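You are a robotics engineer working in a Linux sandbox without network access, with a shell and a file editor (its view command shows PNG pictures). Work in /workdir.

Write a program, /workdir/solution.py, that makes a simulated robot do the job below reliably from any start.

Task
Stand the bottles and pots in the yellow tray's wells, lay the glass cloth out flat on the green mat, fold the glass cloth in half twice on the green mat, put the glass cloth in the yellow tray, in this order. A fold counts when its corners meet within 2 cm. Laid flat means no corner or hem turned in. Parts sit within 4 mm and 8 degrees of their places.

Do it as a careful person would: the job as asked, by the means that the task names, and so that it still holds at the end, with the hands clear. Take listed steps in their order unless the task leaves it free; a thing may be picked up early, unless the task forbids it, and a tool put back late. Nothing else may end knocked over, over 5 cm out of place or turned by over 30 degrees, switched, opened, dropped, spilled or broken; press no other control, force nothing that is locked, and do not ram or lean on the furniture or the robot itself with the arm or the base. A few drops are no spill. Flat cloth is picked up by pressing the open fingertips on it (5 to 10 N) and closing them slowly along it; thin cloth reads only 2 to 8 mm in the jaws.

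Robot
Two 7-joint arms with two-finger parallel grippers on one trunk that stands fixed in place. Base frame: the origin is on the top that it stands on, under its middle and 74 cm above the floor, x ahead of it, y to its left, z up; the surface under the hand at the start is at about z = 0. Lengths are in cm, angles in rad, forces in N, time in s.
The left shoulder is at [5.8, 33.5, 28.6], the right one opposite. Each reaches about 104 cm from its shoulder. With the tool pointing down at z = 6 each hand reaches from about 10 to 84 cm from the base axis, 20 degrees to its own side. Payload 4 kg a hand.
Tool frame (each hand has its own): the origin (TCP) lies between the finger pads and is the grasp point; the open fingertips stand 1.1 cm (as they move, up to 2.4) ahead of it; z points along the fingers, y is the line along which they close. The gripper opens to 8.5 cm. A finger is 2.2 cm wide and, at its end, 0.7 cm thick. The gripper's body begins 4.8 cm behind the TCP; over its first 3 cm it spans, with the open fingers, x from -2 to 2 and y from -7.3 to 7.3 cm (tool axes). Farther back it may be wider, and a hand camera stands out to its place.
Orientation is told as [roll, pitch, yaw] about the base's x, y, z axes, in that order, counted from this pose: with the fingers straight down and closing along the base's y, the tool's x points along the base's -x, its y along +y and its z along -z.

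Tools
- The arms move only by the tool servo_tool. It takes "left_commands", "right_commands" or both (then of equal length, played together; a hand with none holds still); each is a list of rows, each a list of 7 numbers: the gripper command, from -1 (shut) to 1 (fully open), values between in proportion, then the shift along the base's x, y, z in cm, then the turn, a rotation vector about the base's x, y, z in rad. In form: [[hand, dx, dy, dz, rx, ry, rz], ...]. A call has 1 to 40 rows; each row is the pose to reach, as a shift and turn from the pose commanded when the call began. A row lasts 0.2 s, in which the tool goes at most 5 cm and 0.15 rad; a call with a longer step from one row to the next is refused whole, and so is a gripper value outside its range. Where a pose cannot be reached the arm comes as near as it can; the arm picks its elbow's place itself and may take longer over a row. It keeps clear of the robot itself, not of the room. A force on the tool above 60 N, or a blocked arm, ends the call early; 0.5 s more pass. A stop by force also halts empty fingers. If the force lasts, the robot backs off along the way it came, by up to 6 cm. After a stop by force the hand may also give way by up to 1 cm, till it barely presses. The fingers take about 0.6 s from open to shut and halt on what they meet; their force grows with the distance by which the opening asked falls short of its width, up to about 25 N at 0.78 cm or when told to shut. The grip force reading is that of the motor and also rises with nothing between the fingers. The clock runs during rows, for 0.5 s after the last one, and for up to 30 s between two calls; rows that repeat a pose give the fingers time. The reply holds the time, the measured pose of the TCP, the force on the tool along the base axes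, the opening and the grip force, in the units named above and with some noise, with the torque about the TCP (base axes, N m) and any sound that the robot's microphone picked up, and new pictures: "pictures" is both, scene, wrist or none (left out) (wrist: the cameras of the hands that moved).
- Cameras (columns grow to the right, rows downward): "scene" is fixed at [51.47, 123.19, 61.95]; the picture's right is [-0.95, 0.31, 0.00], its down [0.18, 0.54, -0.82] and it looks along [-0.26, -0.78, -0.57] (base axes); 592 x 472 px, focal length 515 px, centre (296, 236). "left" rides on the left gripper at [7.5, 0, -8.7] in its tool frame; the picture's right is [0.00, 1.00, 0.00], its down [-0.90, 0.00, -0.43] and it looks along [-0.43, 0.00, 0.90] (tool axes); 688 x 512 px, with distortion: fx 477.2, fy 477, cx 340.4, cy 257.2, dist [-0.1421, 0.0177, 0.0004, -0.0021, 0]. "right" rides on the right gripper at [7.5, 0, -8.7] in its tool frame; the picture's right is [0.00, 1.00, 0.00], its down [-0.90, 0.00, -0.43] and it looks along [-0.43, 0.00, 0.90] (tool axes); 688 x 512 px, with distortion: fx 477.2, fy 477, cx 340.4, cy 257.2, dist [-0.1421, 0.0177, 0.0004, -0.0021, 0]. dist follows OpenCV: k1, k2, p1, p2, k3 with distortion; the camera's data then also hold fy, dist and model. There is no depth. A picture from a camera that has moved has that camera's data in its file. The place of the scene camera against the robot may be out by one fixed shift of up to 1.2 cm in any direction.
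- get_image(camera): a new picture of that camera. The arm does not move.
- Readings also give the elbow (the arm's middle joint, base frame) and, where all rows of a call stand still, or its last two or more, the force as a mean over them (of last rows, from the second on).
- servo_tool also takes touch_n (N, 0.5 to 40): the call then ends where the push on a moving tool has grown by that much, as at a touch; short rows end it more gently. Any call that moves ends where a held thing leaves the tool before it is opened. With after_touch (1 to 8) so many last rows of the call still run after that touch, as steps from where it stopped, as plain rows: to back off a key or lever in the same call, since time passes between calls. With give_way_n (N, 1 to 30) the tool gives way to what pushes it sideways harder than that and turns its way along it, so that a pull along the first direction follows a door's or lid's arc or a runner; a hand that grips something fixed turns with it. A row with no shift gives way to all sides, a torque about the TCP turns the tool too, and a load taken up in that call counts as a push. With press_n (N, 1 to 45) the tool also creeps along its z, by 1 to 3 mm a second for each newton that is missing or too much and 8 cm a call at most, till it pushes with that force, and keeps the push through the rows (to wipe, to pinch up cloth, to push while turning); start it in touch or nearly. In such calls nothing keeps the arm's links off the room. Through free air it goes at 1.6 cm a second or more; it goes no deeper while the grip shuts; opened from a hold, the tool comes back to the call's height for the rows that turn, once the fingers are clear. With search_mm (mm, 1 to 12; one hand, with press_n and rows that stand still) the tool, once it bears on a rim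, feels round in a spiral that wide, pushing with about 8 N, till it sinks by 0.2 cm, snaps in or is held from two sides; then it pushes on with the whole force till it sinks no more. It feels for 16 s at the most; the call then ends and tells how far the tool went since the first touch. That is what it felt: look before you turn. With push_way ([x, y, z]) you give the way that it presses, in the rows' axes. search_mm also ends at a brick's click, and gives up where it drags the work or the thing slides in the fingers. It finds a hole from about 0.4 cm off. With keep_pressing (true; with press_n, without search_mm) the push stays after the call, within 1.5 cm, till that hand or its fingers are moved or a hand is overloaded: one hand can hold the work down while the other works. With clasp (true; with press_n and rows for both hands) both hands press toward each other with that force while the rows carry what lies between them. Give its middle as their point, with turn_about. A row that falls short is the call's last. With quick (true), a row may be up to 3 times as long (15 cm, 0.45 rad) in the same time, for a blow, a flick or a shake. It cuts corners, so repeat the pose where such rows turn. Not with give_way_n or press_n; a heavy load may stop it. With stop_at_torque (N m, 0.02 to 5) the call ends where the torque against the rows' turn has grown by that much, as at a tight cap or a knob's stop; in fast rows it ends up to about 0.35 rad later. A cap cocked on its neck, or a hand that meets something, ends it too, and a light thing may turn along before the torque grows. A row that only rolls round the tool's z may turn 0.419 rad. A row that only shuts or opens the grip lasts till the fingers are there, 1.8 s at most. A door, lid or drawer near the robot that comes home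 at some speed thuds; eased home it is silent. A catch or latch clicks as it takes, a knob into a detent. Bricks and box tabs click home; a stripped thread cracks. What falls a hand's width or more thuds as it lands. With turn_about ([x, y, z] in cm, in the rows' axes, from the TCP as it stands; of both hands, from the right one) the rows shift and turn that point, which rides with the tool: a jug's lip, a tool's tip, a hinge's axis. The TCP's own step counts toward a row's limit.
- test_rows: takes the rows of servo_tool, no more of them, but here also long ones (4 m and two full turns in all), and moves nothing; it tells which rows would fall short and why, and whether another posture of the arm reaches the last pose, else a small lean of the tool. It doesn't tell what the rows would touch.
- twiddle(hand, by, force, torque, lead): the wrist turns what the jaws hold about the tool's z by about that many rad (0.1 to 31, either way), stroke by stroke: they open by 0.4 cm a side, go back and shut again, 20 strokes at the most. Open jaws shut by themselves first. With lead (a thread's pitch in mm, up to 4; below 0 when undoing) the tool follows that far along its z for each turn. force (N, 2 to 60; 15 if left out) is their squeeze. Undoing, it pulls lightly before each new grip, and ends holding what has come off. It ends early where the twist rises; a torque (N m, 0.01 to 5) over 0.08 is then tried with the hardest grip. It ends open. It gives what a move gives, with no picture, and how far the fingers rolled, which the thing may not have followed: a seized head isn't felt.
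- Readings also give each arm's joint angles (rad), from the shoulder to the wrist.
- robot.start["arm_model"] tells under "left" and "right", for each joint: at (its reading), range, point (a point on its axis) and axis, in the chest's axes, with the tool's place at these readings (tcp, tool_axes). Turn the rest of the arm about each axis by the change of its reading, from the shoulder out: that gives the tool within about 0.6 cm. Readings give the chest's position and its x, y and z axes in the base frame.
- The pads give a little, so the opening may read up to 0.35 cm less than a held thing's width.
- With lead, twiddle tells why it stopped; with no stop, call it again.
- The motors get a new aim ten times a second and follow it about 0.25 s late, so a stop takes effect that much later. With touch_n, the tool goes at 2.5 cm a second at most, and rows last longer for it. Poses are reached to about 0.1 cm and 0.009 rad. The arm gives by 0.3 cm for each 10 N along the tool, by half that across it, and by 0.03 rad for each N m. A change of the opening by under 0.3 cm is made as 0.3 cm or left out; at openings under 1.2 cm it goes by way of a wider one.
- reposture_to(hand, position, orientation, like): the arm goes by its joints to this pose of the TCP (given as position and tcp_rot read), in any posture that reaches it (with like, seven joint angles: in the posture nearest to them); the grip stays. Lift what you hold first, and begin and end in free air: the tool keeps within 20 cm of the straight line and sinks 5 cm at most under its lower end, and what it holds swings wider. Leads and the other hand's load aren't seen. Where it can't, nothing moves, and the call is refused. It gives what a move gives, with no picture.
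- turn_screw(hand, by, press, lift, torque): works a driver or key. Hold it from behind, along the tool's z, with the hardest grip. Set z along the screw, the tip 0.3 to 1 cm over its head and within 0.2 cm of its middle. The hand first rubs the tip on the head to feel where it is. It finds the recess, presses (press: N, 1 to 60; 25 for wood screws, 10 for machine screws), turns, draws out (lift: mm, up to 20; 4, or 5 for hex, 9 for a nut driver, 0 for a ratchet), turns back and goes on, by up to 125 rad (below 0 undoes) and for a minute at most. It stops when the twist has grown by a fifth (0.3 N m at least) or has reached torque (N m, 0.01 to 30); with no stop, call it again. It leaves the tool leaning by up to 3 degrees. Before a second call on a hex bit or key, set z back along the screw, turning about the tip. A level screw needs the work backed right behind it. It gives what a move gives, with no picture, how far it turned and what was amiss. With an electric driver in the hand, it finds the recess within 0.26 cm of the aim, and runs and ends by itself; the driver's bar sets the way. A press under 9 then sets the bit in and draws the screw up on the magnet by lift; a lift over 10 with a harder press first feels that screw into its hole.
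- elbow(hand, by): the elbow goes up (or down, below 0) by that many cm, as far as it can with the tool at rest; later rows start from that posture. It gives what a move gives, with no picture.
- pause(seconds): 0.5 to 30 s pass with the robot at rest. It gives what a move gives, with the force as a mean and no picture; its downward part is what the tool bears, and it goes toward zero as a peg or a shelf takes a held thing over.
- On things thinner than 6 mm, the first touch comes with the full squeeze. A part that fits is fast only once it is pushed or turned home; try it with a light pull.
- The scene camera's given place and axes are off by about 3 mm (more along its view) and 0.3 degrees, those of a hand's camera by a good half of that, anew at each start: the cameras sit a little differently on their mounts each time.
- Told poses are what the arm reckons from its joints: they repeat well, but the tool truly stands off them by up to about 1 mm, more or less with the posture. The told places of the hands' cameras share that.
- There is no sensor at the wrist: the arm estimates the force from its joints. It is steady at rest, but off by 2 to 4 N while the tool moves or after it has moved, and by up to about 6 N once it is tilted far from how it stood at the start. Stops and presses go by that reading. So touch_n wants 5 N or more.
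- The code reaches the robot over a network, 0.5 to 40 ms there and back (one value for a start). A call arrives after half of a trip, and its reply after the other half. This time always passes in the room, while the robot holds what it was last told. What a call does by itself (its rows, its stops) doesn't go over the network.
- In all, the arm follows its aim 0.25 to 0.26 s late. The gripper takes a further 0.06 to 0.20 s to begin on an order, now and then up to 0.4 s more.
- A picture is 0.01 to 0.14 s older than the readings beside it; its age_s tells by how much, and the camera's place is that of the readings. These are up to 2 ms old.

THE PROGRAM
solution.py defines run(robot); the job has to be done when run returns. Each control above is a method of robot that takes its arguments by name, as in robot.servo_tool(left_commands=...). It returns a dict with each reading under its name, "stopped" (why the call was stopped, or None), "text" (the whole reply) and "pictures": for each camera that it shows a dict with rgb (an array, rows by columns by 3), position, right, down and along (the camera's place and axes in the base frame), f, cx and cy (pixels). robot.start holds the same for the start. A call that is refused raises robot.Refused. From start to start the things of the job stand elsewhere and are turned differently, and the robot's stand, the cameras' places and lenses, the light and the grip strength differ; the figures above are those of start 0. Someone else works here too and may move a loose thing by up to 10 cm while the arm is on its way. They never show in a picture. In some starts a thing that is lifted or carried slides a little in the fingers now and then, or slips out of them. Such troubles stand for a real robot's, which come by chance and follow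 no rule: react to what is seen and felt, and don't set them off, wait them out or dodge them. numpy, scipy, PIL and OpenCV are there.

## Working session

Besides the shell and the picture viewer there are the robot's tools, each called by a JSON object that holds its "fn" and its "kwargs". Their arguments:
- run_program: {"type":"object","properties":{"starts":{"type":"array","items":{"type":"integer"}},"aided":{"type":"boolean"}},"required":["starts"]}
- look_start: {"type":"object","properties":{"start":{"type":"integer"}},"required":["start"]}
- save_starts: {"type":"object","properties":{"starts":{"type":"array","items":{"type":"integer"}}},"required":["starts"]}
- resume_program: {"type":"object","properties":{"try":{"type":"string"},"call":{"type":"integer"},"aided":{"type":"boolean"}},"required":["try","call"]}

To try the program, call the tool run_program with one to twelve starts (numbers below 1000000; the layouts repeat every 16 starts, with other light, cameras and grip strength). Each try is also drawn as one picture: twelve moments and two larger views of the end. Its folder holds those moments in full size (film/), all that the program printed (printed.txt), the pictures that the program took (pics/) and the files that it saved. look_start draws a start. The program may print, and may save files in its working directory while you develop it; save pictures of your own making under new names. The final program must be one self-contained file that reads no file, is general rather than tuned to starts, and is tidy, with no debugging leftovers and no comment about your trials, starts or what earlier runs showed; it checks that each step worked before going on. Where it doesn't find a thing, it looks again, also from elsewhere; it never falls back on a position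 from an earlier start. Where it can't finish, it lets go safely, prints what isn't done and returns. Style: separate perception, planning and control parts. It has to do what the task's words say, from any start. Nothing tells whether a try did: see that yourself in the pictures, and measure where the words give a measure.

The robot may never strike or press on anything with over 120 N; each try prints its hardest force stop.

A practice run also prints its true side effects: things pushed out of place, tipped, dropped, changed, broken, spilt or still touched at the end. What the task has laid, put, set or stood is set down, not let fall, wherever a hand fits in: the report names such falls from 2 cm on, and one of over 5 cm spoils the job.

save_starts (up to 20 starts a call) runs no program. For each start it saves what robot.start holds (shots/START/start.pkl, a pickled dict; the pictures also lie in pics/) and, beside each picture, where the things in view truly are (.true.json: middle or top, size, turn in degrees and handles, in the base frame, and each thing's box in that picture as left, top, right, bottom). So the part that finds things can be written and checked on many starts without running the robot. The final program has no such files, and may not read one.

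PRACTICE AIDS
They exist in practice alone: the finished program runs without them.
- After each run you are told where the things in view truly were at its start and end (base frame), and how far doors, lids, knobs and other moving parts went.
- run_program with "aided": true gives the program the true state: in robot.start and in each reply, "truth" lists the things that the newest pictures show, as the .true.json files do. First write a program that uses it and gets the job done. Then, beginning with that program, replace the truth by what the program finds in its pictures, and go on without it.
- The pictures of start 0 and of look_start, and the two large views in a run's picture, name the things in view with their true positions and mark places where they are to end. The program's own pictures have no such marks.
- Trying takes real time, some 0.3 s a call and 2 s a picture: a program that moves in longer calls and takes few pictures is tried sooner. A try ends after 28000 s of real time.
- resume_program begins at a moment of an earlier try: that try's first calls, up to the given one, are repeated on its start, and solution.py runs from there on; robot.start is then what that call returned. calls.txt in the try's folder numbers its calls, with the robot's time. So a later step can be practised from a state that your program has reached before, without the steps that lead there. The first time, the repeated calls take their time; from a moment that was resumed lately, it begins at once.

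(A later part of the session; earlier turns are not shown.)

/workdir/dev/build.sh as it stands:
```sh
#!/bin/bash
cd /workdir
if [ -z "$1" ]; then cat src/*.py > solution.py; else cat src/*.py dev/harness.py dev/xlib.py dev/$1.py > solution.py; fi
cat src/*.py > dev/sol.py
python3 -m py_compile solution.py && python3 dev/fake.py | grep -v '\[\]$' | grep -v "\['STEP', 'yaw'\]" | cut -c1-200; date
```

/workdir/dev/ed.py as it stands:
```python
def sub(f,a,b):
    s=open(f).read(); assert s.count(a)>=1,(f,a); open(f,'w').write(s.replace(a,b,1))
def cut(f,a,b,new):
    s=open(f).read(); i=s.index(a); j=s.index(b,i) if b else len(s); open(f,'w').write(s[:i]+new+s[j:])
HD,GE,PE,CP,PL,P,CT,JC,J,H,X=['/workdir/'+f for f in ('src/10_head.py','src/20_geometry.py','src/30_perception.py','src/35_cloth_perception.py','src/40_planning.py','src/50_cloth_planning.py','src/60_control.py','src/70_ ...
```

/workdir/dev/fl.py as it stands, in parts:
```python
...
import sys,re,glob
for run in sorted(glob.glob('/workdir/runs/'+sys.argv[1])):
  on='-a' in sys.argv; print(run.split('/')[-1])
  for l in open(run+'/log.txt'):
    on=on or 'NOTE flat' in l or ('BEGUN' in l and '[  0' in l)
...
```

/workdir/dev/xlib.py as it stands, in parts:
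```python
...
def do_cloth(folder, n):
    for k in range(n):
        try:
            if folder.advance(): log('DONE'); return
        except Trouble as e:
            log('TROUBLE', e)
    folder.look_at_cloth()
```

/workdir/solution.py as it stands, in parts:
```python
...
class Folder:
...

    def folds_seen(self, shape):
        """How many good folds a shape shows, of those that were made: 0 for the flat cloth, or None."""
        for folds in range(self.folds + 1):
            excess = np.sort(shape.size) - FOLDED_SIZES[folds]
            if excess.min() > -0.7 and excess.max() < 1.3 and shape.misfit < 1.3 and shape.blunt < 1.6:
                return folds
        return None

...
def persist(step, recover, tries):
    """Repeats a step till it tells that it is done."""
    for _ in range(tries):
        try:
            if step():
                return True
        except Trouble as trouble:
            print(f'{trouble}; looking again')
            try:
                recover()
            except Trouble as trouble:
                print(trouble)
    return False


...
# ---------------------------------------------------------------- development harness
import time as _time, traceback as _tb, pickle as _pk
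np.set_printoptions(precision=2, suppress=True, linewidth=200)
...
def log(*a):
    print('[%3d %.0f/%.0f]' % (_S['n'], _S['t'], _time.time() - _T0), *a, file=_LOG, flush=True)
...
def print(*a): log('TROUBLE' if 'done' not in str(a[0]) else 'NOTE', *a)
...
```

{"fn": "run_program", "kwargs": {"starts": [0,1,2,4,6,8,10,15], "aided": true}}

```text
start 0: the program crashed; ended at 14 s after 6 calls; force stops 0; side effects: none; picture: runs/025_start0/film.png
truly, at the start (base frame, cm): resin bottle middle [4.3, 13.6, 4.1], turned 131.0 degrees; hardener bottle middle [0.7, 56.9, 3.3], turned 13.0 degrees; pigment pot middle [11.6, 15.8, 2.1], turned -127.0 degrees; gel coat pot middle [5.5, 73.2, 2.4], turned -13.0 degrees; glass cloth middle [31.0, 5.8, 2.0], its own corners [[25.6, 0.7, 0.9], [28.2, 13.8, 0.1], [24.0, 10.5, 3.4], [41.3, -0.9, 0.1]], 27% lying open; green mat top [23.5, 43.0, 0.3], turned -90.0 degrees; yellow tray top [32.1, 77.5, 0.4], turned -90.0 degrees; yellow tray middle [28.5, 77.5, 1.2], turned 90.0 degrees; shackle pack middle [28.5, -15.0, 0.8], turned 5.0 degrees
truly, at the end (base frame, cm): resin bottle middle [4.3, 13.6, 4.1], turned 131.0 degrees; hardener bottle middle [0.7, 56.9, 3.3], turned 13.0 degrees; pigment pot middle [11.6, 15.8, 2.1], turned -127.0 degrees; gel coat pot middle [5.5, 73.2, 2.4], turned -13.0 degrees; glass cloth middle [31.0, 5.8, 2.0], its own corners [[25.6, 0.7, 0.9], [28.2, 13.8, 0.1], [24.0, 10.5, 3.4], [41.3, -0.9, 0.1]], 27% lying open; green mat top [23.5, 43.0, 0.3], turned -90.0 degrees; yellow tray top [32.1, 77.5, 0.4], turned -90.0 degrees; brown mailer front wall middle [40.5, -46.0, 0.2], turned to 0.0 degrees (shut 90.0, open 0.0); brown mailer middle [32.0, -46.0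, 0.2], turned 90.0 degrees; brown mailer right front ear middle [40.4, -34.6, 0.2], turned to -0.0 degrees (shut 90.0, open 0.0); brown mailer left front ear middle [40.4, -57.4, 0.2], turned to -0.0 degrees (shut 90.0, open 0.0); brown mailer right outer wall middle [32.0, -33.5, 0.2], turned to -0.0 degrees (shut 90.0, open 0.0); brown mailer back wall middle [23.4, -46.0, 0.2], turned to -0.0 degrees (shut 90.0, open 0.0); brown mailer left outer wall middle [32.0, -58.5, 0.2], turned to -0.0 degrees (shut 90.0, open 0.0); brown mailer right wall top middle [32.0, -30.0, 0.2], turned to 0.0 degrees (shut 90.0, open 0.0); brown mailer right back ear middle [23.6, -34.6, 0.2], turned to 0.0 degrees (shut 90.0, open 0.0)
truly, parts that move: brown mailer right front ear turns from 90 (shut) to 0 (open) degrees: -0 at the start, -0 to -0 on the way, -0 at the end; brown mailer right inner wall turns from 90 (shut) to 0 (open) degrees: 0 at the start, 0 to 0 on the way, 0 at the end; brown mailer right wall top turns from 90 (shut) to 0 (open) degrees: 0 at the start, 0 to 0 on the way, 0 at the end; brown mailer right outer wall turns from 90 (shut) to 0 (open) degrees: -0 at the start, -0 to -0 on the way, -0 at the end; brown mailer right back ear turns from 90 (shut) to 0 (open) degrees: 0 at the start, 0 to 0 on the way, 0 at the end; brown mailer back wall turns from 90 (shut) to 0 (open) degrees: -0 at the start, -0 to -0 on the way, -0 at the end; brown mailer lid turns from 90 (shut) to 0 (open) degrees: -0 at the start, -0 to -0 on the way, -0 at the end; brown mailer right lid wing turns from 90 (shut) to 0 (open) degrees: 0 at the start, 0 to 0 on the way, 0 at the end
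Traceback (most recent call last):
  File "solution.py", line 1908, in run
    try: _run(Spy(robot))
         ~~~~^^^^^^^^^^^^
  File "solution.py", line 1794, in run
    if not persist(step, packer.recover, tries):
           ~~~~~~~^^^^^^^^^^^^^^^^^^^^^^^^^^^^^
  File "solution.py", line 1904, in persist
    return _persist(step, recover, tries)
  File "solution.py", line 1776, in persist
    if step():
       ~~~~^^
  File "solution.py", line 1431, in look_round
    self.find_the_mat()
    ~~~~~~~~~~~~~~~~~^^
  File "solution.py", line 1377, in find_the_mat
    self.room.mat = find_mat(view)
                    ~~~~~~~~^^^^^^
  File "solution.py", line 1850, in g
    log(name, _short(a[skip:]), '->', _short(r), after(a, r) if after else '')
    ~~~^^^^^^^^^^^^^^^^^^^^^^^^^^^^^^^^^^^^^^^^^^^^^^^^^^^^^^^^^^^^^^^^^^^^^^^
  File "solution.py", line 1804, in log
    print('[%3d %.0f/%.0f]' % (_S['n'], _S['t'], _time.time() - _T0), *a, file=_LOG, flush=True)
    ~~~~~^^^^^^^^^^^^^^^^^^^^^^^^^^^^^^^^^^^^^^^^^^^^^^^^^^^^^^^^^^^^^^^^^^^^^^^^^^^^^^^^^^^^^^^
TypeError: print() got an unexpected keyword argument 'file'

During handling of the above exception, another exception occurred:

Traceback (most recent call last):
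  File "solution.py", line 1909, in run
    except Exception: log(_tb.format_exc())
                      ~~~^^^^^^^^^^^^^^^^^^
  File "solution.py", line 1804, in log
    print('[%3d %.0f/%.0f]' % (_S['n'], _S['t'], _time.time() - _T0), *a, file=_LOG, flush=True)
    ~~~~~^^^^^^^^^^^^^^^^^^^^^^^^^^^^^^^^^^^^^^^^^^^^^^^^^^^^^^^^^^^^^^^^^^^^^^^^^^^^^^^^^^^^^^^
TypeError: print() got an unexpected keyword argument 'file'

start 1: the program crashed; ended at 15 s after 6 calls; force stops 0; side effects: none; picture: runs/025_start1/film.png
truly, at the start (base frame, cm): resin bottle middle [14.8, 6.8, 4.1], turned -178.0 degrees; hardener bottle middle [5.7, 73.2, 3.3], turned -74.0 degrees; pigment pot middle [15.4, 0.3, 2.1], turned -79.0 degrees; gel coat pot middle [3.6, 65.6, 2.4], turned -173.0 degrees; glass cloth middle [33.6, 1.9, 2.0], its own corners [[30.5, -3.0, 1.8], [30.4, 8.2, 1.0], [27.1, 5.4, 2.8], [44.3, -7.6, 0.2]], 25% lying open; green mat top [23.5, 38.0, 0.3], turned -90.0 degrees; yellow tray top [32.1, 72.5, 0.4], turned -90.0 degrees; yellow tray middle [28.5, 72.5, 1.2], turned 90.0 degrees; shackle pack middle [28.5, -20.0, 0.8], turned 5.0 degrees
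truly, at the end (base frame, cm): resin bottle middle [14.8, 6.8, 4.1], turned -178.0 degrees; hardener bottle middle [5.7, 73.2, 3.3], turned -74.0 degrees; pigment pot middle [15.4, 0.3, 2.1], turned -79.0 degrees; gel coat pot middle [3.6, 65.6, 2.4], turned -173.0 degrees; glass cloth middle [33.6, 1.9, 2.0], its own corners [[30.5, -3.0, 1.8], [30.4, 8.2, 1.0], [27.1, 5.4, 2.8], [44.3, -7.6, 0.2]], 25% lying open; green mat top [23.5, 38.0, 0.3], turned -90.0 degrees; yellow tray top [32.1, 72.5, 0.4], turned -90.0 degrees; brown mailer right front ear middle [40.4, -39.6, 0.2], turned to -0.0 degrees (shut 90.0, open 0.0); brown mailer front wall middle [40.5, -51.0, 0.2], turned to 0.0 degrees (shut 90.0, open 0.0); brown mailer middle [32.0, -51.0, 0.2], turned 90.0 degrees; brown mailer right outer wall middle [32.0, -38.5, 0.2], turned to -0.0 degrees (shut 90.0, open 0.0); brown mailer right wall top middle [32.0, -35.0, 0.2], turned to 0.0 degrees (shut 90.0, open 0.0); brown mailer right inner wall middle [32.0, -31.6, 0.2], turned to 0.0 degrees (shut 90.0, open 0.0); brown mailer right back ear middle [23.6, -39.6, 0.2], turned to 0.0 degrees (shut 90.0, open 0.0); brown mailer back wall middle [23.4, -51.0, 0.2], turned to -0.0 degrees (shut 90.0, open 0.0); brown mailer left front ear middle [40.4, -62.4, 0.2], turned to -0.0 degrees (shut 90.0, open 0.0)
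truly, parts that move: brown mailer right front ear turns from 90 (shut) to 0 (open) degrees: -0 at the start, -0 to -0 on the way, -0 at the end; brown mailer front wall turns from 90 (shut) to 0 (open) degrees: 0 at the start, 0 to 0 on the way, 0 at the end; brown mailer right outer wall turns from 90 (shut) to 0 (open) degrees: -0 at the start, -0 to -0 on the way, -0 at the end; brown mailer right wall top turns from 90 (shut) to 0 (open) degrees: 0 at the start, 0 to 0 on the way, 0 at the end; brown mailer right inner wall turns from 90 (shut) to 0 (open) degrees: 0 at the start, 0 to 0 on the way, 0 at the end; brown mailer right back ear turns from 90 (shut) to 0 (open) degrees: 0 at the start, 0 to 0 on the way, 0 at the end; brown mailer back wall turns from 90 (shut) to 0 (open) degrees: -0 at the start, -0 to -0 on the way, -0 at the end; brown mailer left front ear turns from 90 (shut) to 0 (open) degrees: -0 at the start, -0 to -0 on the way, -0 at the end
Traceback (most recent call last):
  File "solution.py", line 1908, in run
    try: _run(Spy(robot))
         ~~~~^^^^^^^^^^^^
  File "solution.py", line 1794, in run
    if not persist(step, packer.recover, tries):
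           ~~~~~~~^^^^^^^^^^^^^^^^^^^^^^^^^^^^^
  File "solution.py", line 1904, in persist
    return _persist(step, recover, tries)
  File "solution.py", line 1776, in persist
    if step():
       ~~~~^^
  File "solution.py", line 1431, in look_round
    self.find_the_mat()
    ~~~~~~~~~~~~~~~~~^^
  File "solution.py", line 1377, in find_the_mat
    self.room.mat = find_mat(view)
                    ~~~~~~~~^^^^^^
  File "solution.py", line 1850, in g
    log(name, _short(a[skip:]), '->', _short(r), after(a, r) if after else '')
    ~~~^^^^^^^^^^^^^^^^^^^^^^^^^^^^^^^^^^^^^^^^^^^^^^^^^^^^^^^^^^^^^^^^^^^^^^^
  File "solution.py", line 1804, in log
    print('[%3d %.0f/%.0f]' % (_S['n'], _S['t'], _time.time() - _T0), *a, file=_LOG, flush=True)
    ~~~~~^^^^^^^^^^^^^^^^^^^^^^^^^^^^^^^^^^^^^^^^^^^^^^^^^^^^^^^^^^^^^^^^^^^^^^^^^^^^^^^^^^^^^^^
TypeError: print() got an unexpected keyword argument 'file'

During handling of the above exception, another exception occurred:

Traceback (most recent call last):
  File "solution.py", line 1909, in run
    except Exception: log(_tb.format_exc())
                      ~~~^^^^^^^^^^^^^^^^^^
  File "solution.py", line 1804, in log
    print('[%3d %.0f/%.0f]' % (_S['n'], _S['t'], _time.time() - _T0), *a, file=_LOG, flush=True)
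    ~~~~~^^^^^^^^^^^^^^^^^^^^^^^^^^^^^^^^^^^^^^^^^^^^^^^^^^^^^^^^^^^^^^^^^^^^^^^^^^^^^^^^^^^^^^^
TypeError: print() got an unexpected keyword argument 'file'

start 2: the program crashed; ended at 16 s after 7 calls; force stops 0; side effects: none; picture: runs/025_start2/film.png
truly, at the start (base frame, cm): resin bottle middle [13.8, 9.3, 4.1], turned -88.0 degrees; hardener bottle middle [3.1, 69.5, 3.3], turned -111.0 degrees; pigment pot middle [7.8, 8.1, 2.1], turned -157.0 degrees; gel coat pot middle [1.6, 77.3, 2.4], turned -120.0 degrees; glass cloth middle [27.0, 3.9, 1.7], its own corners [[19.3, 1.9, 2.7], [23.3, 13.7, 0.3], [24.7, 9.7, 1.8], [35.5, -8.6, 0.1]], 29% lying open; green mat top [23.5, 43.0, 0.3], turned -90.0 degrees; yellow tray top [32.1, 77.5, 0.4], turned -90.0 degrees; shackle pack middle [28.5, -15.0, 0.8], turned 5.0 degrees; brown mailer right inner wall middle [32.0, -26.6, 0.2], turned to 0.0 degrees (shut 90.0, open 0.0); yellow tray middle [28.5, 77.5, 1.2], turned 90.0 degrees; brown mailer right wall top middle [32.0, -30.0, 0.2], turned to 0.0 degrees (shut 90.0, open 0.0)
truly, at the end (base frame, cm): resin bottle middle [13.8, 9.3, 4.1], turned -88.0 degrees; hardener bottle middle [3.1, 69.5, 3.3], turned -111.0 degrees; pigment pot middle [7.8, 8.1, 2.1], turned -157.0 degrees; gel coat pot middle [1.6, 77.3, 2.4], turned -120.0 degrees; glass cloth middle [27.0, 3.9, 1.7], its own corners [[19.3, 1.9, 2.7], [23.3, 13.7, 0.3], [24.7, 9.7, 1.8], [35.5, -8.6, 0.1]], 29% lying open; green mat top [23.5, 43.0, 0.3], turned -90.0 degrees; yellow tray top [32.1, 77.5, 0.4], turned -90.0 degrees; brown mailer front wall middle [40.5, -46.0, 0.2], turned to 0.0 degrees (shut 90.0, open 0.0); brown mailer middle [32.0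, -46.0, 0.2], turned 90.0 degrees; brown mailer right front ear middle [40.4, -34.6, 0.2], turned to -0.0 degrees (shut 90.0, open 0.0); brown mailer left front ear middle [40.4, -57.4, 0.2], turned to -0.0 degrees (shut 90.0, open 0.0); brown mailer right outer wall middle [32.0, -33.5, 0.2], turned to -0.0 degrees (shut 90.0, open 0.0); brown mailer back wall middle [23.4, -46.0, 0.2], turned to -0.0 degrees (shut 90.0, open 0.0); brown mailer left outer wall middle [32.0, -58.5, 0.2], turned to -0.0 degrees (shut 90.0, open 0.0); brown mailer right wall top middle [32.0, -30.0, 0.2], turned to 0.0 degrees (shut 90.0, open 0.0); brown mailer right back ear middle [23.6, -34.6, 0.2], turned to 0.0 degrees (shut 90.0, open 0.0)
truly, parts that move: brown mailer right inner wall turns from 90 (shut) to 0 (open) degrees: 0 at the start, 0 to 0 on the way, 0 at the end; brown mailer right wall top turns from 90 (shut) to 0 (open) degrees: 0 at the start, 0 to 0 on the way, 0 at the end; brown mailer right front ear turns from 90 (shut) to 0 (open) degrees: -0 at the start, -0 to -0 on the way, -0 at the end; brown mailer right outer wall turns from 90 (shut) to 0 (open) degrees: -0 at the start, -0 to -0 on the way, -0 at the end; brown mailer front wall turns from 90 (shut) to 0 (open) degrees: 0 at the start, 0 to 0 on the way, 0 at the end; brown mailer right back ear turns from 90 (shut) to 0 (open) degrees: 0 at the start, 0 to 0 on the way, 0 at the end; brown mailer back wall turns from 90 (shut) to 0 (open) degrees: -0 at the start, -0 to -0 on the way, -0 at the end; brown mailer left front ear turns from 90 (shut) to 0 (open) degrees: -0 at the start, -0 to -0 on the way, -0 at the end
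Traceback (most recent call last):
  File "solution.py", line 1908, in run
    try: _run(Spy(robot))
         ~~~~^^^^^^^^^^^^
  File "solution.py", line 1794, in run
    if not persist(step, packer.recover, tries):
           ~~~~~~~^^^^^^^^^^^^^^^^^^^^^^^^^^^^^
  File "solution.py", line 1904, in persist
    return _persist(step, recover, tries)
  File "solution.py", line 1776, in persist
    if step():
       ~~~~^^
  File "solution.py", line 1431, in look_round
    self.find_the_mat()
    ~~~~~~~~~~~~~~~~~^^
  File "solution.py", line 1377, in find_the_mat
    self.room.mat = find_mat(view)
                    ~~~~~~~~^^^^^^
  File "solution.py", line 1850, in g
    log(name, _short(a[skip:]), '->', _short(r), after(a, r) if after else '')
    ~~~^^^^^^^^^^^^^^^^^^^^^^^^^^^^^^^^^^^^^^^^^^^^^^^^^^^^^^^^^^^^^^^^^^^^^^^
  File "solution.py", line 1804, in log
    print('[%3d %.0f/%.0f]' % (_S['n'], _S['t'], _time.time() - _T0), *a, file=_LOG, flush=True)
    ~~~~~^^^^^^^^^^^^^^^^^^^^^^^^^^^^^^^^^^^^^^^^^^^^^^^^^^^^^^^^^^^^^^^^^^^^^^^^^^^^^^^^^^^^^^^
TypeError: print() got an unexpected keyword argument 'file'

During handling of the above exception, another exception occurred:

Traceback (most recent call last):
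  File "solution.py", line 1909, in run
    except Exception: log(_tb.format_exc())
                      ~~~^^^^^^^^^^^^^^^^^^
  File "solution.py", line 1804, in log
    print('[%3d %.0f/%.0f]' % (_S['n'], _S['t'], _time.time() - _T0), *a, file=_LOG, flush=True)
    ~~~~~^^^^^^^^^^^^^^^^^^^^^^^^^^^^^^^^^^^^^^^^^^^^^^^^^^^^^^^^^^^^^^^^^^^^^^^^^^^^^^^^^^^^^^^
TypeError: print() got an unexpected keyword argument 'file'

start 4: the program crashed; ended at 15 s after 6 calls; force stops 0; side effects: none; picture: runs/025_start4/film.png
truly, at the start (base frame, cm): resin bottle middle [20.3, 8.0, 4.1], turned -17.0 degrees; hardener bottle middle [9.9, 84.8, 3.3], turned 24.0 degrees; pigment pot middle [14.9, 17.2, 2.1], turned -111.0 degrees; gel coat pot middle [1.2, 88.1, 2.4], turned 87.0 degrees; glass cloth middle [31.0, 4.6, 1.5], its own corners [[25.4, -1.8, 1.3], [23.1, 9.2, 0.1], [27.2, 10.6, 0.8], [48.0, -1.9, 0.0]], 41% lying open; green mat top [23.5, 43.0, 0.3], turned -90.0 degrees; yellow tray top [32.1, 77.5, 0.4], turned -90.0 degrees; shackle pack middle [28.5, -15.0, 0.8], turned 5.0 degrees; yellow tray middle [28.5, 77.5, 1.2], turned 90.0 degrees; brown mailer right inner wall middle [32.0, -26.6, 0.2], turned to 0.0 degrees (shut 90.0, open 0.0)
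truly, at the end (base frame, cm): resin bottle middle [20.3, 8.0, 4.1], turned -17.0 degrees; hardener bottle middle [9.9, 84.8, 3.3], turned 24.0 degrees; pigment pot middle [14.9, 17.2, 2.1], turned -111.0 degrees; gel coat pot middle [1.2, 88.1, 2.4], turned 87.0 degrees; glass cloth middle [31.0, 4.6, 1.5], its own corners [[25.4, -1.8, 1.3], [23.1, 9.2, 0.1], [27.2, 10.6, 0.8], [48.0, -1.9, 0.0]], 41% lying open; green mat top [23.5, 43.0, 0.3], turned -90.0 degrees; yellow tray top [32.1, 77.5, 0.4], turned -90.0 degrees; brown mailer front wall middle [40.5, -46.0, 0.2], turned to 0.0 degrees (shut 90.0, open 0.0); brown mailer middle [32.0, -46.0, 0.2], turned 90.0 degrees; brown mailer right front ear middle [40.4, -34.6, 0.2], turned to -0.0 degrees (shut 90.0, open 0.0); brown mailer left front ear middle [40.4, -57.4, 0.2], turned to -0.0 degrees (shut 90.0, open 0.0); brown mailer right outer wall middle [32.0, -33.5, 0.2], turned to -0.0 degrees (shut 90.0, open 0.0); brown mailer back wall middle [23.4, -46.0, 0.2], turned to -0.0 degrees (shut 90.0, open 0.0); brown mailer left outer wall middle [32.0, -58.5, 0.2], turned to -0.0 degrees (shut 90.0, open 0.0); brown mailer right wall top middle [32.0, -30.0, 0.2], turned to 0.0 degrees (shut 90.0, open 0.0); brown mailer right back ear middle [23.6, -34.6, 0.2], turned to 0.0 degrees (shut 90.0, open 0.0)
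truly, parts that move: brown mailer right inner wall turns from 90 (shut) to 0 (open) degrees: 0 at the start, 0 to 0 on the way, 0 at the end; brown mailer right front ear turns from 90 (shut) to 0 (open) degrees: -0 at the start, -0 to -0 on the way, -0 at the end; brown mailer right outer wall turns from 90 (shut) to 0 (open) degrees: -0 at the start, -0 to -0 on the way, -0 at the end; brown mailer front wall turns from 90 (shut) to 0 (open) degrees: 0 at the start, 0 to 0 on the way, 0 at the end; brown mailer right back ear turns from 90 (shut) to 0 (open) degrees: 0 at the start, 0 to 0 on the way, 0 at the end; brown mailer back wall turns from 90 (shut) to 0 (open) degrees: -0 at the start, -0 to -0 on the way, -0 at the end; brown mailer left front ear turns from 90 (shut) to 0 (open) degrees: -0 at the start, -0 to -0 on the way, -0 at the end; brown mailer left outer wall turns from 90 (shut) to 0 (open) degrees: -0 at the start, -0 to -0 on the way, -0 at the end
Traceback (most recent call last):
  File "solution.py", line 1908, in run
    try: _run(Spy(robot))
         ~~~~^^^^^^^^^^^^
  File "solution.py", line 1794, in run
    if not persist(step, packer.recover, tries):
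           ~~~~~~~^^^^^^^^^^^^^^^^^^^^^^^^^^^^^
  File "solution.py", line 1904, in persist
    return _persist(step, recover, tries)
  File "solution.py", line 1776, in persist
    if step():
       ~~~~^^
  File "solution.py", line 1431, in look_round
    self.find_the_mat()
    ~~~~~~~~~~~~~~~~~^^
  File "solution.py", line 1377, in find_the_mat
    self.room.mat = find_mat(view)
                    ~~~~~~~~^^^^^^
  File "solution.py", line 1850, in g
    log(name, _short(a[skip:]), '->', _short(r), after(a, r) if after else '')
    ~~~^^^^^^^^^^^^^^^^^^^^^^^^^^^^^^^^^^^^^^^^^^^^^^^^^^^^^^^^^^^^^^^^^^^^^^^
  File "solution.py", line 1804, in log
    print('[%3d %.0f/%.0f]' % (_S['n'], _S['t'], _time.time() - _T0), *a, file=_LOG, flush=True)
    ~~~~~^^^^^^^^^^^^^^^^^^^^^^^^^^^^^^^^^^^^^^^^^^^^^^^^^^^^^^^^^^^^^^^^^^^^^^^^^^^^^^^^^^^^^^^
TypeError: print() got an unexpected keyword argument 'file'

During handling of the above exception, another exception occurred:

Traceback (most recent call last):
  File "solution.py", line 1909, in run
    except Exception: log(_tb.format_exc())
                      ~~~^^^^^^^^^^^^^^^^^^
  File "solution.py", line 1804, in log
    print('[%3d %.0f/%.0f]' % (_S['n'], _S['t'], _time.time() - _T0), *a, file=_LOG, flush=True)
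    ~~~~~^^^^^^^^^^^^^^^^^^^^^^^^^^^^^^^^^^^^^^^^^^^^^^^^^^^^^^^^^^^^^^^^^^^^^^^^^^^^^^^^^^^^^^^
TypeError: print() got an unexpected keyword argument 'file'

start 6: the program crashed; ended at 15 s after 7 calls; force stops 0; side effects: none; picture: runs/025_start6/film.png
truly, at the start (base frame, cm): resin bottle middle [7.4, 14.0, 4.1], turned 112.0 degrees; hardener bottle middle [6.4, 67.8, 3.3], turned 112.0 degrees; pigment pot middle [17.8, 3.7, 2.1], turned 85.0 degrees; gel coat pot middle [1.9, 78.7, 2.4], turned -9.0 degrees; glass cloth middle [33.0, 5.2, 1.7], its own corners [[26.0, 0.7, 1.6], [27.7, 9.6, 0.1], [26.6, 16.2, 1.0], [47.1, -1.3, 0.1]], 34% lying open; green mat top [23.5, 43.0, 0.3], turned -90.0 degrees; yellow tray top [32.1, 77.5, 0.4], turned -90.0 degrees; shackle pack middle [28.5, -15.0, 0.8], turned 5.0 degrees; brown mailer right inner wall middle [32.0, -26.6, 0.2], turned to 0.0 degrees (shut 90.0, open 0.0)
truly, at the end (base frame, cm): resin bottle middle [7.4, 14.0, 4.1], turned 112.0 degrees; hardener bottle middle [6.4, 67.8, 3.3], turned 112.0 degrees; pigment pot middle [17.8, 3.7, 2.1], turned 85.0 degrees; gel coat pot middle [1.9, 78.7, 2.4], turned -9.0 degrees; glass cloth middle [33.0, 5.2, 1.7], its own corners [[26.0, 0.7, 1.6], [27.7, 9.6, 0.1], [26.6, 16.2, 1.0], [47.1, -1.3, 0.1]], 34% lying open; green mat top [23.5, 43.0, 0.3], turned -90.0 degrees; yellow tray top [32.1, 77.5, 0.4], turned -90.0 degrees; brown mailer front wall middle [40.5, -46.0, 0.2], turned to 0.0 degrees (shut 90.0, open 0.0); brown mailer middle [32.0, -46.0, 0.2], turned 90.0 degrees; brown mailer right front ear middle [40.4, -34.6, 0.2], turned to -0.0 degrees (shut 90.0, open 0.0); brown mailer left front ear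 middle [40.4, -57.4, 0.2], turned to -0.0 degrees (shut 90.0, open 0.0); brown mailer right outer wall middle [32.0, -33.5, 0.2], turned to -0.0 degrees (shut 90.0, open 0.0); brown mailer back wall middle [23.4, -46.0, 0.2], turned to -0.0 degrees (shut 90.0, open 0.0); brown mailer left outer wall middle [32.0, -58.5, 0.2], turned to -0.0 degrees (shut 90.0, open 0.0); brown mailer right wall top middle [32.0, -30.0, 0.2], turned to 0.0 degrees (shut 90.0, open 0.0); brown mailer right back ear middle [23.6, -34.6, 0.2], turned to 0.0 degrees (shut 90.0, open 0.0)
truly, parts that move: brown mailer right inner wall turns from 90 (shut) to 0 (open) degrees: 0 at the start, 0 to 0 on the way, 0 at the end; brown mailer right front ear turns from 90 (shut) to 0 (open) degrees: -0 at the start, -0 to -0 on the way, -0 at the end; brown mailer right outer wall turns from 90 (shut) to 0 (open) degrees: -0 at the start, -0 to -0 on the way, -0 at the end; brown mailer front wall turns from 90 (shut) to 0 (open) degrees: 0 at the start, 0 to 0 on the way, 0 at the end; brown mailer right back ear turns from 90 (shut) to 0 (open) degrees: 0 at the start, 0 to 0 on the way, 0 at the end; brown mailer right lid wing turns from 90 (shut) to 0 (open) degrees: 0 at the start, 0 to 0 on the way, 0 at the end; brown mailer lid turns from 90 (shut) to 0 (open) degrees: -0 at the start, -0 to -0 on the way, -0 at the end; brown mailer left front ear turns from 90 (shut) to 0 (open) degrees: -0 at the start, -0 to -0 on the way, -0 at the end
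Traceback (most recent call last):
  File "solution.py", line 1908, in run
    try: _run(Spy(robot))
         ~~~~^^^^^^^^^^^^
  File "solution.py", line 1794, in run
    if not persist(step, packer.recover, tries):
           ~~~~~~~^^^^^^^^^^^^^^^^^^^^^^^^^^^^^
  File "solution.py", line 1904, in persist
    return _persist(step, recover, tries)
  File "solution.py", line 1776, in persist
    if step():
       ~~~~^^
  File "solution.py", line 1431, in look_round
    self.find_the_mat()
    ~~~~~~~~~~~~~~~~~^^
  File "solution.py", line 1377, in find_the_mat
    self.room.mat = find_mat(view)
                    ~~~~~~~~^^^^^^
  File "solution.py", line 1850, in g
    log(name, _short(a[skip:]), '->', _short(r), after(a, r) if after else '')
    ~~~^^^^^^^^^^^^^^^^^^^^^^^^^^^^^^^^^^^^^^^^^^^^^^^^^^^^^^^^^^^^^^^^^^^^^^^
  File "solution.py", line 1804, in log
    print('[%3d %.0f/%.0f]' % (_S['n'], _S['t'], _time.time() - _T0), *a, file=_LOG, flush=True)
    ~~~~~^^^^^^^^^^^^^^^^^^^^^^^^^^^^^^^^^^^^^^^^^^^^^^^^^^^^^^^^^^^^^^^^^^^^^^^^^^^^^^^^^^^^^^^
TypeError: print() got an unexpected keyword argument 'file'

During handling of the above exception, another exception occurred:

Traceback (most recent call last):
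  File "solution.py", line 1909, in run
    except Exception: log(_tb.format_exc())
                      ~~~^^^^^^^^^^^^^^^^^^
  File "solution.py", line 1804, in log
    print('[%3d %.0f/%.0f]' % (_S['n'], _S['t'], _time.time() - _T0), *a, file=_LOG, flush=True)
    ~~~~~^^^^^^^^^^^^^^^^^^^^^^^^^^^^^^^^^^^^^^^^^^^^^^^^^^^^^^^^^^^^^^^^^^^^^^^^^^^^^^^^^^^^^^^
TypeError: print() got an unexpected keyword argument 'file'

start 8: the program crashed; ended at 15 s after 6 calls; force stops 0; side effects: none; picture: runs/025_start8/film.png
truly, at the start (base frame, cm): resin bottle middle [11.9, 6.4, 4.1], turned -32.0 degrees; hardener bottle middle [2.3, 62.8, 3.3], turned 168.0 degrees; pigment pot middle [11.1, -7.1, 2.1], turned -35.0 degrees; gel coat pot middle [3.3, 73.3, 2.4], turned 174.0 degrees; glass cloth middle [31.3, -8.6, 2.0], its own corners [[29.1, -13.3, 0.4], [26.6, -1.1, 0.1], [24.0, -1.6, 2.0], [42.7, -14.5, 0.1]], 25% lying open; green mat top [23.5, 33.0, 0.3], turned -90.0 degrees; yellow tray top [32.1, 67.5, 0.4], turned -90.0 degrees; yellow tray middle [28.5, 67.5, 1.2], turned 90.0 degrees; shackle pack middle [28.5, -25.0, 0.8], turned 5.0 degrees
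truly, at the end (base frame, cm): resin bottle middle [11.9, 6.4, 4.1], turned -32.0 degrees; hardener bottle middle [2.3, 62.8, 3.3], turned 168.0 degrees; pigment pot middle [11.1, -7.1, 2.1], turned -35.0 degrees; gel coat pot middle [3.3, 73.3, 2.4], turned 174.0 degrees; glass cloth middle [31.3, -8.6, 2.0], its own corners [[29.1, -13.3, 0.4], [26.6, -1.1, 0.1], [24.0, -1.6, 2.0], [42.7, -14.5, 0.1]], 25% lying open; green mat top [23.5, 33.0, 0.3], turned -90.0 degrees; yellow tray top [32.1, 67.5, 0.4], turned -90.0 degrees; brown mailer right front ear middle [40.4, -44.6, 0.2], turned to -0.0 degrees (shut 90.0, open 0.0); brown mailer right outer wall middle [32.0, -43.5, 0.2], turned to -0.0 degrees (shut 90.0, open 0.0); brown mailer right wall top middle [32.0, -40.0, 0.2], turned to 0.0 degrees (shut 90.0, open 0.0); brown mailer right inner wall middle [32.0, -36.6, 0.2], turned to 0.0 degrees (shut 90.0, open 0.0); brown mailer front wall middle [40.5, -56.0, 0.2], turned to 0.0 degrees (shut 90.0, open 0.0); brown mailer middle [32.0, -56.0, 0.2], turned 90.0 degrees; brown mailer right back ear middle [23.6, -44.6, 0.2], turned to 0.0 degrees (shut 90.0, open 0.0); brown mailer back wall middle [23.4, -56.0, 0.2], turned to -0.0 degrees (shut 90.0, open 0.0); shackle pack middle [28.5, -25.0, 0.8], turned 5.0 degrees
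truly, parts that move: brown mailer right front ear turns from 90 (shut) to 0 (open) degrees: -0 at the start, -0 to -0 on the way, -0 at the end; brown mailer right outer wall turns from 90 (shut) to 0 (open) degrees: -0 at the start, -0 to -0 on the way, -0 at the end; brown mailer right wall top turns from 90 (shut) to 0 (open) degrees: 0 at the start, 0 to 0 on the way, 0 at the end; brown mailer right inner wall turns from 90 (shut) to 0 (open) degrees: 0 at the start, 0 to 0 on the way, 0 at the end; brown mailer front wall turns from 90 (shut) to 0 (open) degrees: 0 at the start, 0 to 0 on the way, 0 at the end; brown mailer right back ear turns from 90 (shut) to 0 (open) degrees: 0 at the start, 0 to 0 on the way, 0 at the end; brown mailer back wall turns from 90 (shut) to 0 (open) degrees: -0 at the start, -0 to -0 on the way, -0 at the end
Traceback (most recent call last):
  File "solution.py", line 1908, in run
    try: _run(Spy(robot))
         ~~~~^^^^^^^^^^^^
  File "solution.py", line 1794, in run
    if not persist(step, packer.recover, tries):
           ~~~~~~~^^^^^^^^^^^^^^^^^^^^^^^^^^^^^
  File "solution.py", line 1904, in persist
    return _persist(step, recover, tries)
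  File "solution.py", line 1776, in persist
    if step():
       ~~~~^^
  File "solution.py", line 1431, in look_round
    self.find_the_mat()
    ~~~~~~~~~~~~~~~~~^^
  File "solution.py", line 1377, in find_the_mat
    self.room.mat = find_mat(view)
                    ~~~~~~~~^^^^^^
  File "solution.py", line 1850, in g
    log(name, _short(a[skip:]), '->', _short(r), after(a, r) if after else '')
    ~~~^^^^^^^^^^^^^^^^^^^^^^^^^^^^^^^^^^^^^^^^^^^^^^^^^^^^^^^^^^^^^^^^^^^^^^^
  File "solution.py", line 1804, in log
    print('[%3d %.0f/%.0f]' % (_S['n'], _S['t'], _time.time() - _T0), *a, file=_LOG, flush=True)
    ~~~~~^^^^^^^^^^^^^^^^^^^^^^^^^^^^^^^^^^^^^^^^^^^^^^^^^^^^^^^^^^^^^^^^^^^^^^^^^^^^^^^^^^^^^^^
TypeError: print() got an unexpected keyword argument 'file'

During handling of the above exception, another exception occurred:

Traceback (most recent call last):
  File "solution.py", line 1909, in run
    except Exception: log(_tb.format_exc())
                      ~~~^^^^^^^^^^^^^^^^^^
  File "solution.py", line 1804, in log
    print('[%3d %.0f/%.0f]' % (_S['n'], _S['t'], _time.time() - _T0), *a, file=_LOG, flush=True)
    ~~~~~^^^^^^^^^^^^^^^^^^^^^^^^^^^^^^^^^^^^^^^^^^^^^^^^^^^^^^^^^^^^^^^^^^^^^^^^^^^^^^^^^^^^^^^
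TypeError: print() got an unexpected keyword argument 'file'

start 10: the program crashed; ended at 16 s after 6 calls; force stops 0; side effects: none; picture: runs/025_start10/film.png
truly, at the start (base frame, cm): resin bottle middle [5.9, 11.5, 4.1], turned -166.0 degrees; hardener bottle middle [2.1, 68.6, 3.3], turned -91.0 degrees; pigment pot middle [8.2, -1.4, 2.1], turned -117.0 degrees; gel coat pot middle [0.6, 76.5, 2.4], turned 42.0 degrees; glass cloth middle [26.4, 0.5, 2.3], its own corners [[24.6, -4.8, 0.5], [25.6, 6.6, 0.1], [19.8, 4.3, 3.9], [36.8, -10.2, 0.1]], 24% lying open; green mat top [18.5, 38.0, 0.3], turned -90.0 degrees; yellow tray top [27.1, 72.5, 0.4], turned -90.0 degrees; shackle pack middle [23.5, -20.0, 0.8], turned 5.0 degrees
truly, at the end (base frame, cm): resin bottle middle [5.9, 11.5, 4.1], turned -166.0 degrees; hardener bottle middle [2.1, 68.6, 3.3], turned -91.0 degrees; pigment pot middle [8.2, -1.4, 2.1], turned -117.0 degrees; gel coat pot middle [0.6, 76.5, 2.4], turned 42.0 degrees; glass cloth middle [26.4, 0.5, 2.3], its own corners [[24.6, -4.8, 0.5], [25.6, 6.6, 0.1], [19.8, 4.3, 3.9], [36.8, -10.2, 0.1]], 24% lying open; green mat top [18.5, 38.0, 0.3], turned -90.0 degrees; yellow tray top [27.1, 72.5, 0.4], turned -90.0 degrees; brown mailer right front ear middle [35.4, -39.6, 0.2], turned to -0.0 degrees (shut 90.0, open 0.0); brown mailer front wall middle [35.5, -51.0, 0.2], turned to 0.0 degrees (shut 90.0, open 0.0); brown mailer middle [27.0, -51.0, 0.2], turned 90.0 degrees; brown mailer right outer wall middle [27.0, -38.5, 0.2], turned to -0.0 degrees (shut 90.0, open 0.0); brown mailer right wall top middle [27.0, -35.0, 0.2], turned to 0.0 degrees (shut 90.0, open 0.0); brown mailer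 right inner wall middle [27.0, -31.6, 0.2], turned to 0.0 degrees (shut 90.0, open 0.0); brown mailer left front ear middle [35.4, -62.4, 0.2], turned to -0.0 degrees (shut 90.0, open 0.0); brown mailer right back ear middle [18.6, -39.6, 0.2], turned to 0.0 degrees (shut 90.0, open 0.0); brown mailer back wall middle [18.4, -51.0, 0.2], turned to -0.0 degrees (shut 90.0, open 0.0)
truly, parts that move: brown mailer right inner wall turns from 90 (shut) to 0 (open) degrees: 0 at the start, 0 to 0 on the way, 0 at the end; brown mailer right lid wing turns from 90 (shut) to 0 (open) degrees: 0 at the start, 0 to 0 on the way, 0 at the end; brown mailer lid turns from 90 (shut) to 0 (open) degrees: -0 at the start, -0 to -0 on the way, -0 at the end; brown mailer left lid wing turns from 90 (shut) to 0 (open) degrees: 0 at the start, 0 to 0 on the way, 0 at the end; brown mailer right front ear turns from 90 (shut) to 0 (open) degrees: -0 at the start, -0 to -0 on the way, -0 at the end; brown mailer front wall turns from 90 (shut) to 0 (open) degrees: 0 at the start, 0 to 0 on the way, 0 at the end; brown mailer right outer wall turns from 90 (shut) to 0 (open) degrees: -0 at the start, -0 to -0 on the way, -0 at the end; brown mailer right wall top turns from 90 (shut) to 0 (open) degrees: 0 at the start, 0 to 0 on the way, 0 at the end
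Traceback (most recent call last):
  File "solution.py", line 1908, in run
    try: _run(Spy(robot))
         ~~~~^^^^^^^^^^^^
  File "solution.py", line 1794, in run
    if not persist(step, packer.recover, tries):
           ~~~~~~~^^^^^^^^^^^^^^^^^^^^^^^^^^^^^
  File "solution.py", line 1904, in persist
    return _persist(step, recover, tries)
  File "solution.py", line 1776, in persist
    if step():
       ~~~~^^
  File "solution.py", line 1431, in look_round
    self.find_the_mat()
    ~~~~~~~~~~~~~~~~~^^
  File "solution.py", line 1377, in find_the_mat
    self.room.mat = find_mat(view)
                    ~~~~~~~~^^^^^^
  File "solution.py", line 1850, in g
    log(name, _short(a[skip:]), '->', _short(r), after(a, r) if after else '')
    ~~~^^^^^^^^^^^^^^^^^^^^^^^^^^^^^^^^^^^^^^^^^^^^^^^^^^^^^^^^^^^^^^^^^^^^^^^
  File "solution.py", line 1804, in log
    print('[%3d %.0f/%.0f]' % (_S['n'], _S['t'], _time.time() - _T0), *a, file=_LOG, flush=True)
    ~~~~~^^^^^^^^^^^^^^^^^^^^^^^^^^^^^^^^^^^^^^^^^^^^^^^^^^^^^^^^^^^^^^^^^^^^^^^^^^^^^^^^^^^^^^^
TypeError: print() got an unexpected keyword argument 'file'

During handling of the above exception, another exception occurred:

Traceback (most recent call last):
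  File "solution.py", line 1909, in run
    except Exception: log(_tb.format_exc())
                      ~~~^^^^^^^^^^^^^^^^^^
  File "solution.py", line 1804, in log
    print('[%3d %.0f/%.0f]' % (_S['n'], _S['t'], _time.time() - _T0), *a, file=_LOG, flush=True)
    ~~~~~^^^^^^^^^^^^^^^^^^^^^^^^^^^^^^^^^^^^^^^^^^^^^^^^^^^^^^^^^^^^^^^^^^^^^^^^^^^^^^^^^^^^^^^
TypeError: print() got an unexpected keyword argument 'file'

start 15: the program crashed; ended at 15 s after 6 calls; force stops 0; side effects: none; picture: runs/025_start15/film.png
truly, at the start (base frame, cm): resin bottle middle [18.2, 7.1, 4.1], turned 148.0 degrees; hardener bottle middle [9.0, 68.1, 3.3], turned -128.0 degrees; pigment pot middle [1.6, 20.5, 2.1], turned -29.0 degrees; gel coat pot middle [0.6, 81.5, 2.4], turned -64.0 degrees; glass cloth middle [32.5, 8.6, 1.7], its own corners [[25.0, 3.6, 0.3], [28.4, 15.6, 0.1], [25.8, 19.6, 1.8], [45.9, 2.6, 0.2]], 33% lying open; green mat top [23.5, 43.0, 0.3], turned -90.0 degrees; yellow tray top [32.1, 77.5, 0.4], turned -90.0 degrees; shackle pack middle [28.5, -15.0, 0.8], turned 5.0 degrees; yellow tray middle [28.5, 77.5, 1.2], turned 90.0 degrees; brown mailer right inner wall middle [32.0, -26.6, 0.2], turned to 0.0 degrees (shut 90.0, open 0.0)
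truly, at the end (base frame, cm): resin bottle middle [18.2, 7.1, 4.1], turned 148.0 degrees; hardener bottle middle [9.0, 68.1, 3.3], turned -128.0 degrees; pigment pot middle [1.6, 20.5, 2.1], turned -29.0 degrees; gel coat pot middle [0.6, 81.5, 2.4], turned -64.0 degrees; glass cloth middle [32.5, 8.6, 1.7], its own corners [[25.0, 3.6, 0.3], [28.4, 15.6, 0.1], [25.8, 19.6, 1.8], [45.9, 2.6, 0.2]], 33% lying open; green mat top [23.5, 43.0, 0.3], turned -90.0 degrees; yellow tray top [32.1, 77.5, 0.4], turned -90.0 degrees; brown mailer front wall middle [40.5, -46.0, 0.2], turned to 0.0 degrees (shut 90.0, open 0.0); brown mailer middle [32.0, -46.0, 0.2], turned 90.0 degrees; brown mailer right front ear middle [40.4, -34.6, 0.2], turned to -0.0 degrees (shut 90.0, open 0.0); brown mailer left front ear middle [40.4, -57.4, 0.2], turned to -0.0 degrees (shut 90.0, open 0.0); brown mailer right outer wall middle [32.0, -33.5, 0.2], turned to -0.0 degrees (shut 90.0, open 0.0); brown mailer back wall middle [23.4, -46.0, 0.2], turned to -0.0 degrees (shut 90.0, open 0.0); brown mailer left outer wall middle [32.0, -58.5, 0.2], turned to -0.0 degrees (shut 90.0, open 0.0); brown mailer right wall top middle [32.0, -30.0, 0.2], turned to 0.0 degrees (shut 90.0, open 0.0); brown mailer right back ear middle [23.6, -34.6, 0.2], turned to 0.0 degrees (shut 90.0, open 0.0)
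truly, parts that move: brown mailer right inner wall turns from 90 (shut) to 0 (open) degrees: 0 at the start, 0 to 0 on the way, 0 at the end; brown mailer right front ear turns from 90 (shut) to 0 (open) degrees: -0 at the start, -0 to -0 on the way, -0 at the end; brown mailer right outer wall turns from 90 (shut) to 0 (open) degrees: -0 at the start, -0 to -0 on the way, -0 at the end; brown mailer front wall turns from 90 (shut) to 0 (open) degrees: 0 at the start, 0 to 0 on the way, 0 at the end; brown mailer right lid wing turns from 90 (shut) to 0 (open) degrees: 0 at the start, 0 to 0 on the way, 0 at the end; brown mailer left front ear turns from 90 (shut) to 0 (open) degrees: -0 at the start, -0 to -0 on the way, -0 at the end; brown mailer left outer wall turns from 90 (shut) to 0 (open) degrees: -0 at the start, -0 to -0 on the way, -0 at the end; brown mailer left wall top turns from 90 (shut) to 0 (open) degrees: 0 at the start, 0 to 0 on the way, 0 at the end
Traceback (most recent call last):
  File "solution.py", line 1908, in run
    try: _run(Spy(robot))
         ~~~~^^^^^^^^^^^^
  File "solution.py", line 1794, in run
    if not persist(step, packer.recover, tries):
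           ~~~~~~~^^^^^^^^^^^^^^^^^^^^^^^^^^^^^
  File "solution.py", line 1904, in persist
    return _persist(step, recover, tries)
  File "solution.py", line 1776, in persist
    if step():
       ~~~~^^
  File "solution.py", line 1431, in look_round
    self.find_the_mat()
    ~~~~~~~~~~~~~~~~~^^
  File "solution.py", line 1377, in find_the_mat
    self.room.mat = find_mat(view)
                    ~~~~~~~~^^^^^^
  File "solution.py", line 1850, in g
    log(name, _short(a[skip:]), '->', _short(r), after(a, r) if after else '')
    ~~~^^^^^^^^^^^^^^^^^^^^^^^^^^^^^^^^^^^^^^^^^^^^^^^^^^^^^^^^^^^^^^^^^^^^^^^
  File "solution.py", line 1804, in log
    print('[%3d %.0f/%.0f]' % (_S['n'], _S['t'], _time.time() - _T0), *a, file=_LOG, flush=True)
    ~~~~~^^^^^^^^^^^^^^^^^^^^^^^^^^^^^^^^^^^^^^^^^^^^^^^^^^^^^^^^^^^^^^^^^^^^^^^^^^^^^^^^^^^^^^^
TypeError: print() got an unexpected keyword argument 'file'

During handling of the above exception, another exception occurred:

Traceback (most recent call last):
  File "solution.py", line 1909, in run
    except Exception: log(_tb.format_exc())
                      ~~~^^^^^^^^^^^^^^^^^^
  File "solution.py", line 1804, in log
    print('[%3d %.0f/%.0f]' % (_S['n'], _S['t'], _time.time() - _T0), *a, file=_LOG, flush=True)
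    ~~~~~^^^^^^^^^^^^^^^^^^^^^^^^^^^^^^^^^^^^^^^^^^^^^^^^^^^^^^^^^^^^^^^^^^^^^^^^^^^^^^^^^^^^^^^
TypeError: print() got an unexpected keyword argument 'file'
```

```bash
cd /workdir/dev; python3 - <<'E'
from ed import *
sub(H,"    print('[%3d %.0f/%.0f]' % (_S['n'], _S['t'], _time.time() - _T0), *a, file=_LOG, flush=True)","    _bi.print('[%3d %.0f/%.0f]' % (_S['n'], _S['t'], _time.time() - _T0), *a, file=_LOG, flush=True)")
sub(H,"import time as _time,","import builtins as _bi, time as _time,")
E
cat > lg.py <<'E'
"""lg.py pattern: compact log"""
import sys,glob,re
for run in sorted(glob.glob('/workdir/runs/'+sys.argv[1]),key=lambda r:(r.split('start')[0],int(r.split('start')[-1]))):
    out=[];on=False
    for l in open(run+'/log.txt'):
        b=l.split('] ',1)[-1].strip()
        if 'BEGUN' in l: on=True; out.append('|begun %s|'%l[1:l.index(']')].strip()); continue
        if b.startswith('look_at_cloth') and '->' in b:
            m=re.search(r"'v(\d+)', (\d+), (\d+)",b); t=re.search(r"\((\d[\d.]*|None), \[\[",b); s=re.search(r"\), \[\s*([\d.]+)\s+([\d.]+)\s*\], ([\d.]+), ([\d.]+)\)",b)
            out.append('\n  v%s A%s c%s'%m.groups()+(' %.1fx%.1f m%.1f b%.1f'%tuple(map(float,s.groups())) if s and float(s.group(3))<2.2 else '')+(' '+t.group(1) if t and '-t' in sys.argv else ''))
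        elif b.startswith('PICKUP'): w=b.split(); out.append(w[1] if w[2]=='True' else '(%s)'%w[1][0])
        elif b.startswith('PERFORM'): out.append(''.join(h[0] for h in ('left','right') if "'"+h+"'" in b))
        elif b.startswith('PINCH'): out.append(b[6:].replace(' ',''))
        elif b.startswith('folds_seen') and '-> None' not in b:
            g=re.search(r'-> (\d) gaps \[([^\]]*)\]',b); n=int(g.group(1)); v=[float(x) for x in g.group(2).split()]
            out.append('F%d'%n+('<%s>'%','.join('%.1f'%x for x in (v[:2] if n==1 else v[-1:])) if n else ''))
        elif b.startswith('TROUBLE'): out.append('!'+b[8:60].replace('; looking again',''))
        elif b.startswith('. '):
            if on or 'force on the tool' not in b: out.append('STOP(%s)'%re.sub(r'servo_tool|stopped in row \d+|None|the ','',b[2:110]).strip()[:60])
        elif b.startswith('REFUSED'): out.append('REF')
        elif b.startswith(('FLAT','NOTE')) or not l.startswith('['): out.append(re.sub(r'\s+',' ',b)[:150])
    print(run.split('/')[-1],' '.join(out), l[:l.index(']')+1] if l.startswith('[') else '')
E
cat xlib.py; cd ..; dev/build.sh t_full; cd /tmp && python3 -c "
import runpy
g=runpy.run_path('/workdir/solution.py'); g['log']('hi'); g['print']('done'); print(open('log.txt').read()[-100:])"
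```

```text
def corners(rig, tag='', hand='left'):
    rig.look(hand)
    c = np.array(truth('glass cloth')['own_corners'])
    log('SNAP', 'v%d' % _S['k'], tag or '-', rig.opening(hand), ' '.join('(%.1f,%.1f,%.1f)' % tuple(p) for p in c))
    return c
def scene(rig, tag):
    cv2.imwrite('scene_%s.png' % tag, rig.robot.get_image(camera='scene')['pictures']['scene']['rgb'][..., ::-1])
def do_cloth(folder, n):
    for k in range(n):
        try:
            if folder.advance(): log('DONE'); return
        except Trouble as e:
            log('TROUBLE', e)
    folder.look_at_cloth()
unused: ['do_cloth', 'scene']
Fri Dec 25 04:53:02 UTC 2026
[  0 0/0] hi
[  0 0/0] NOTE done
```

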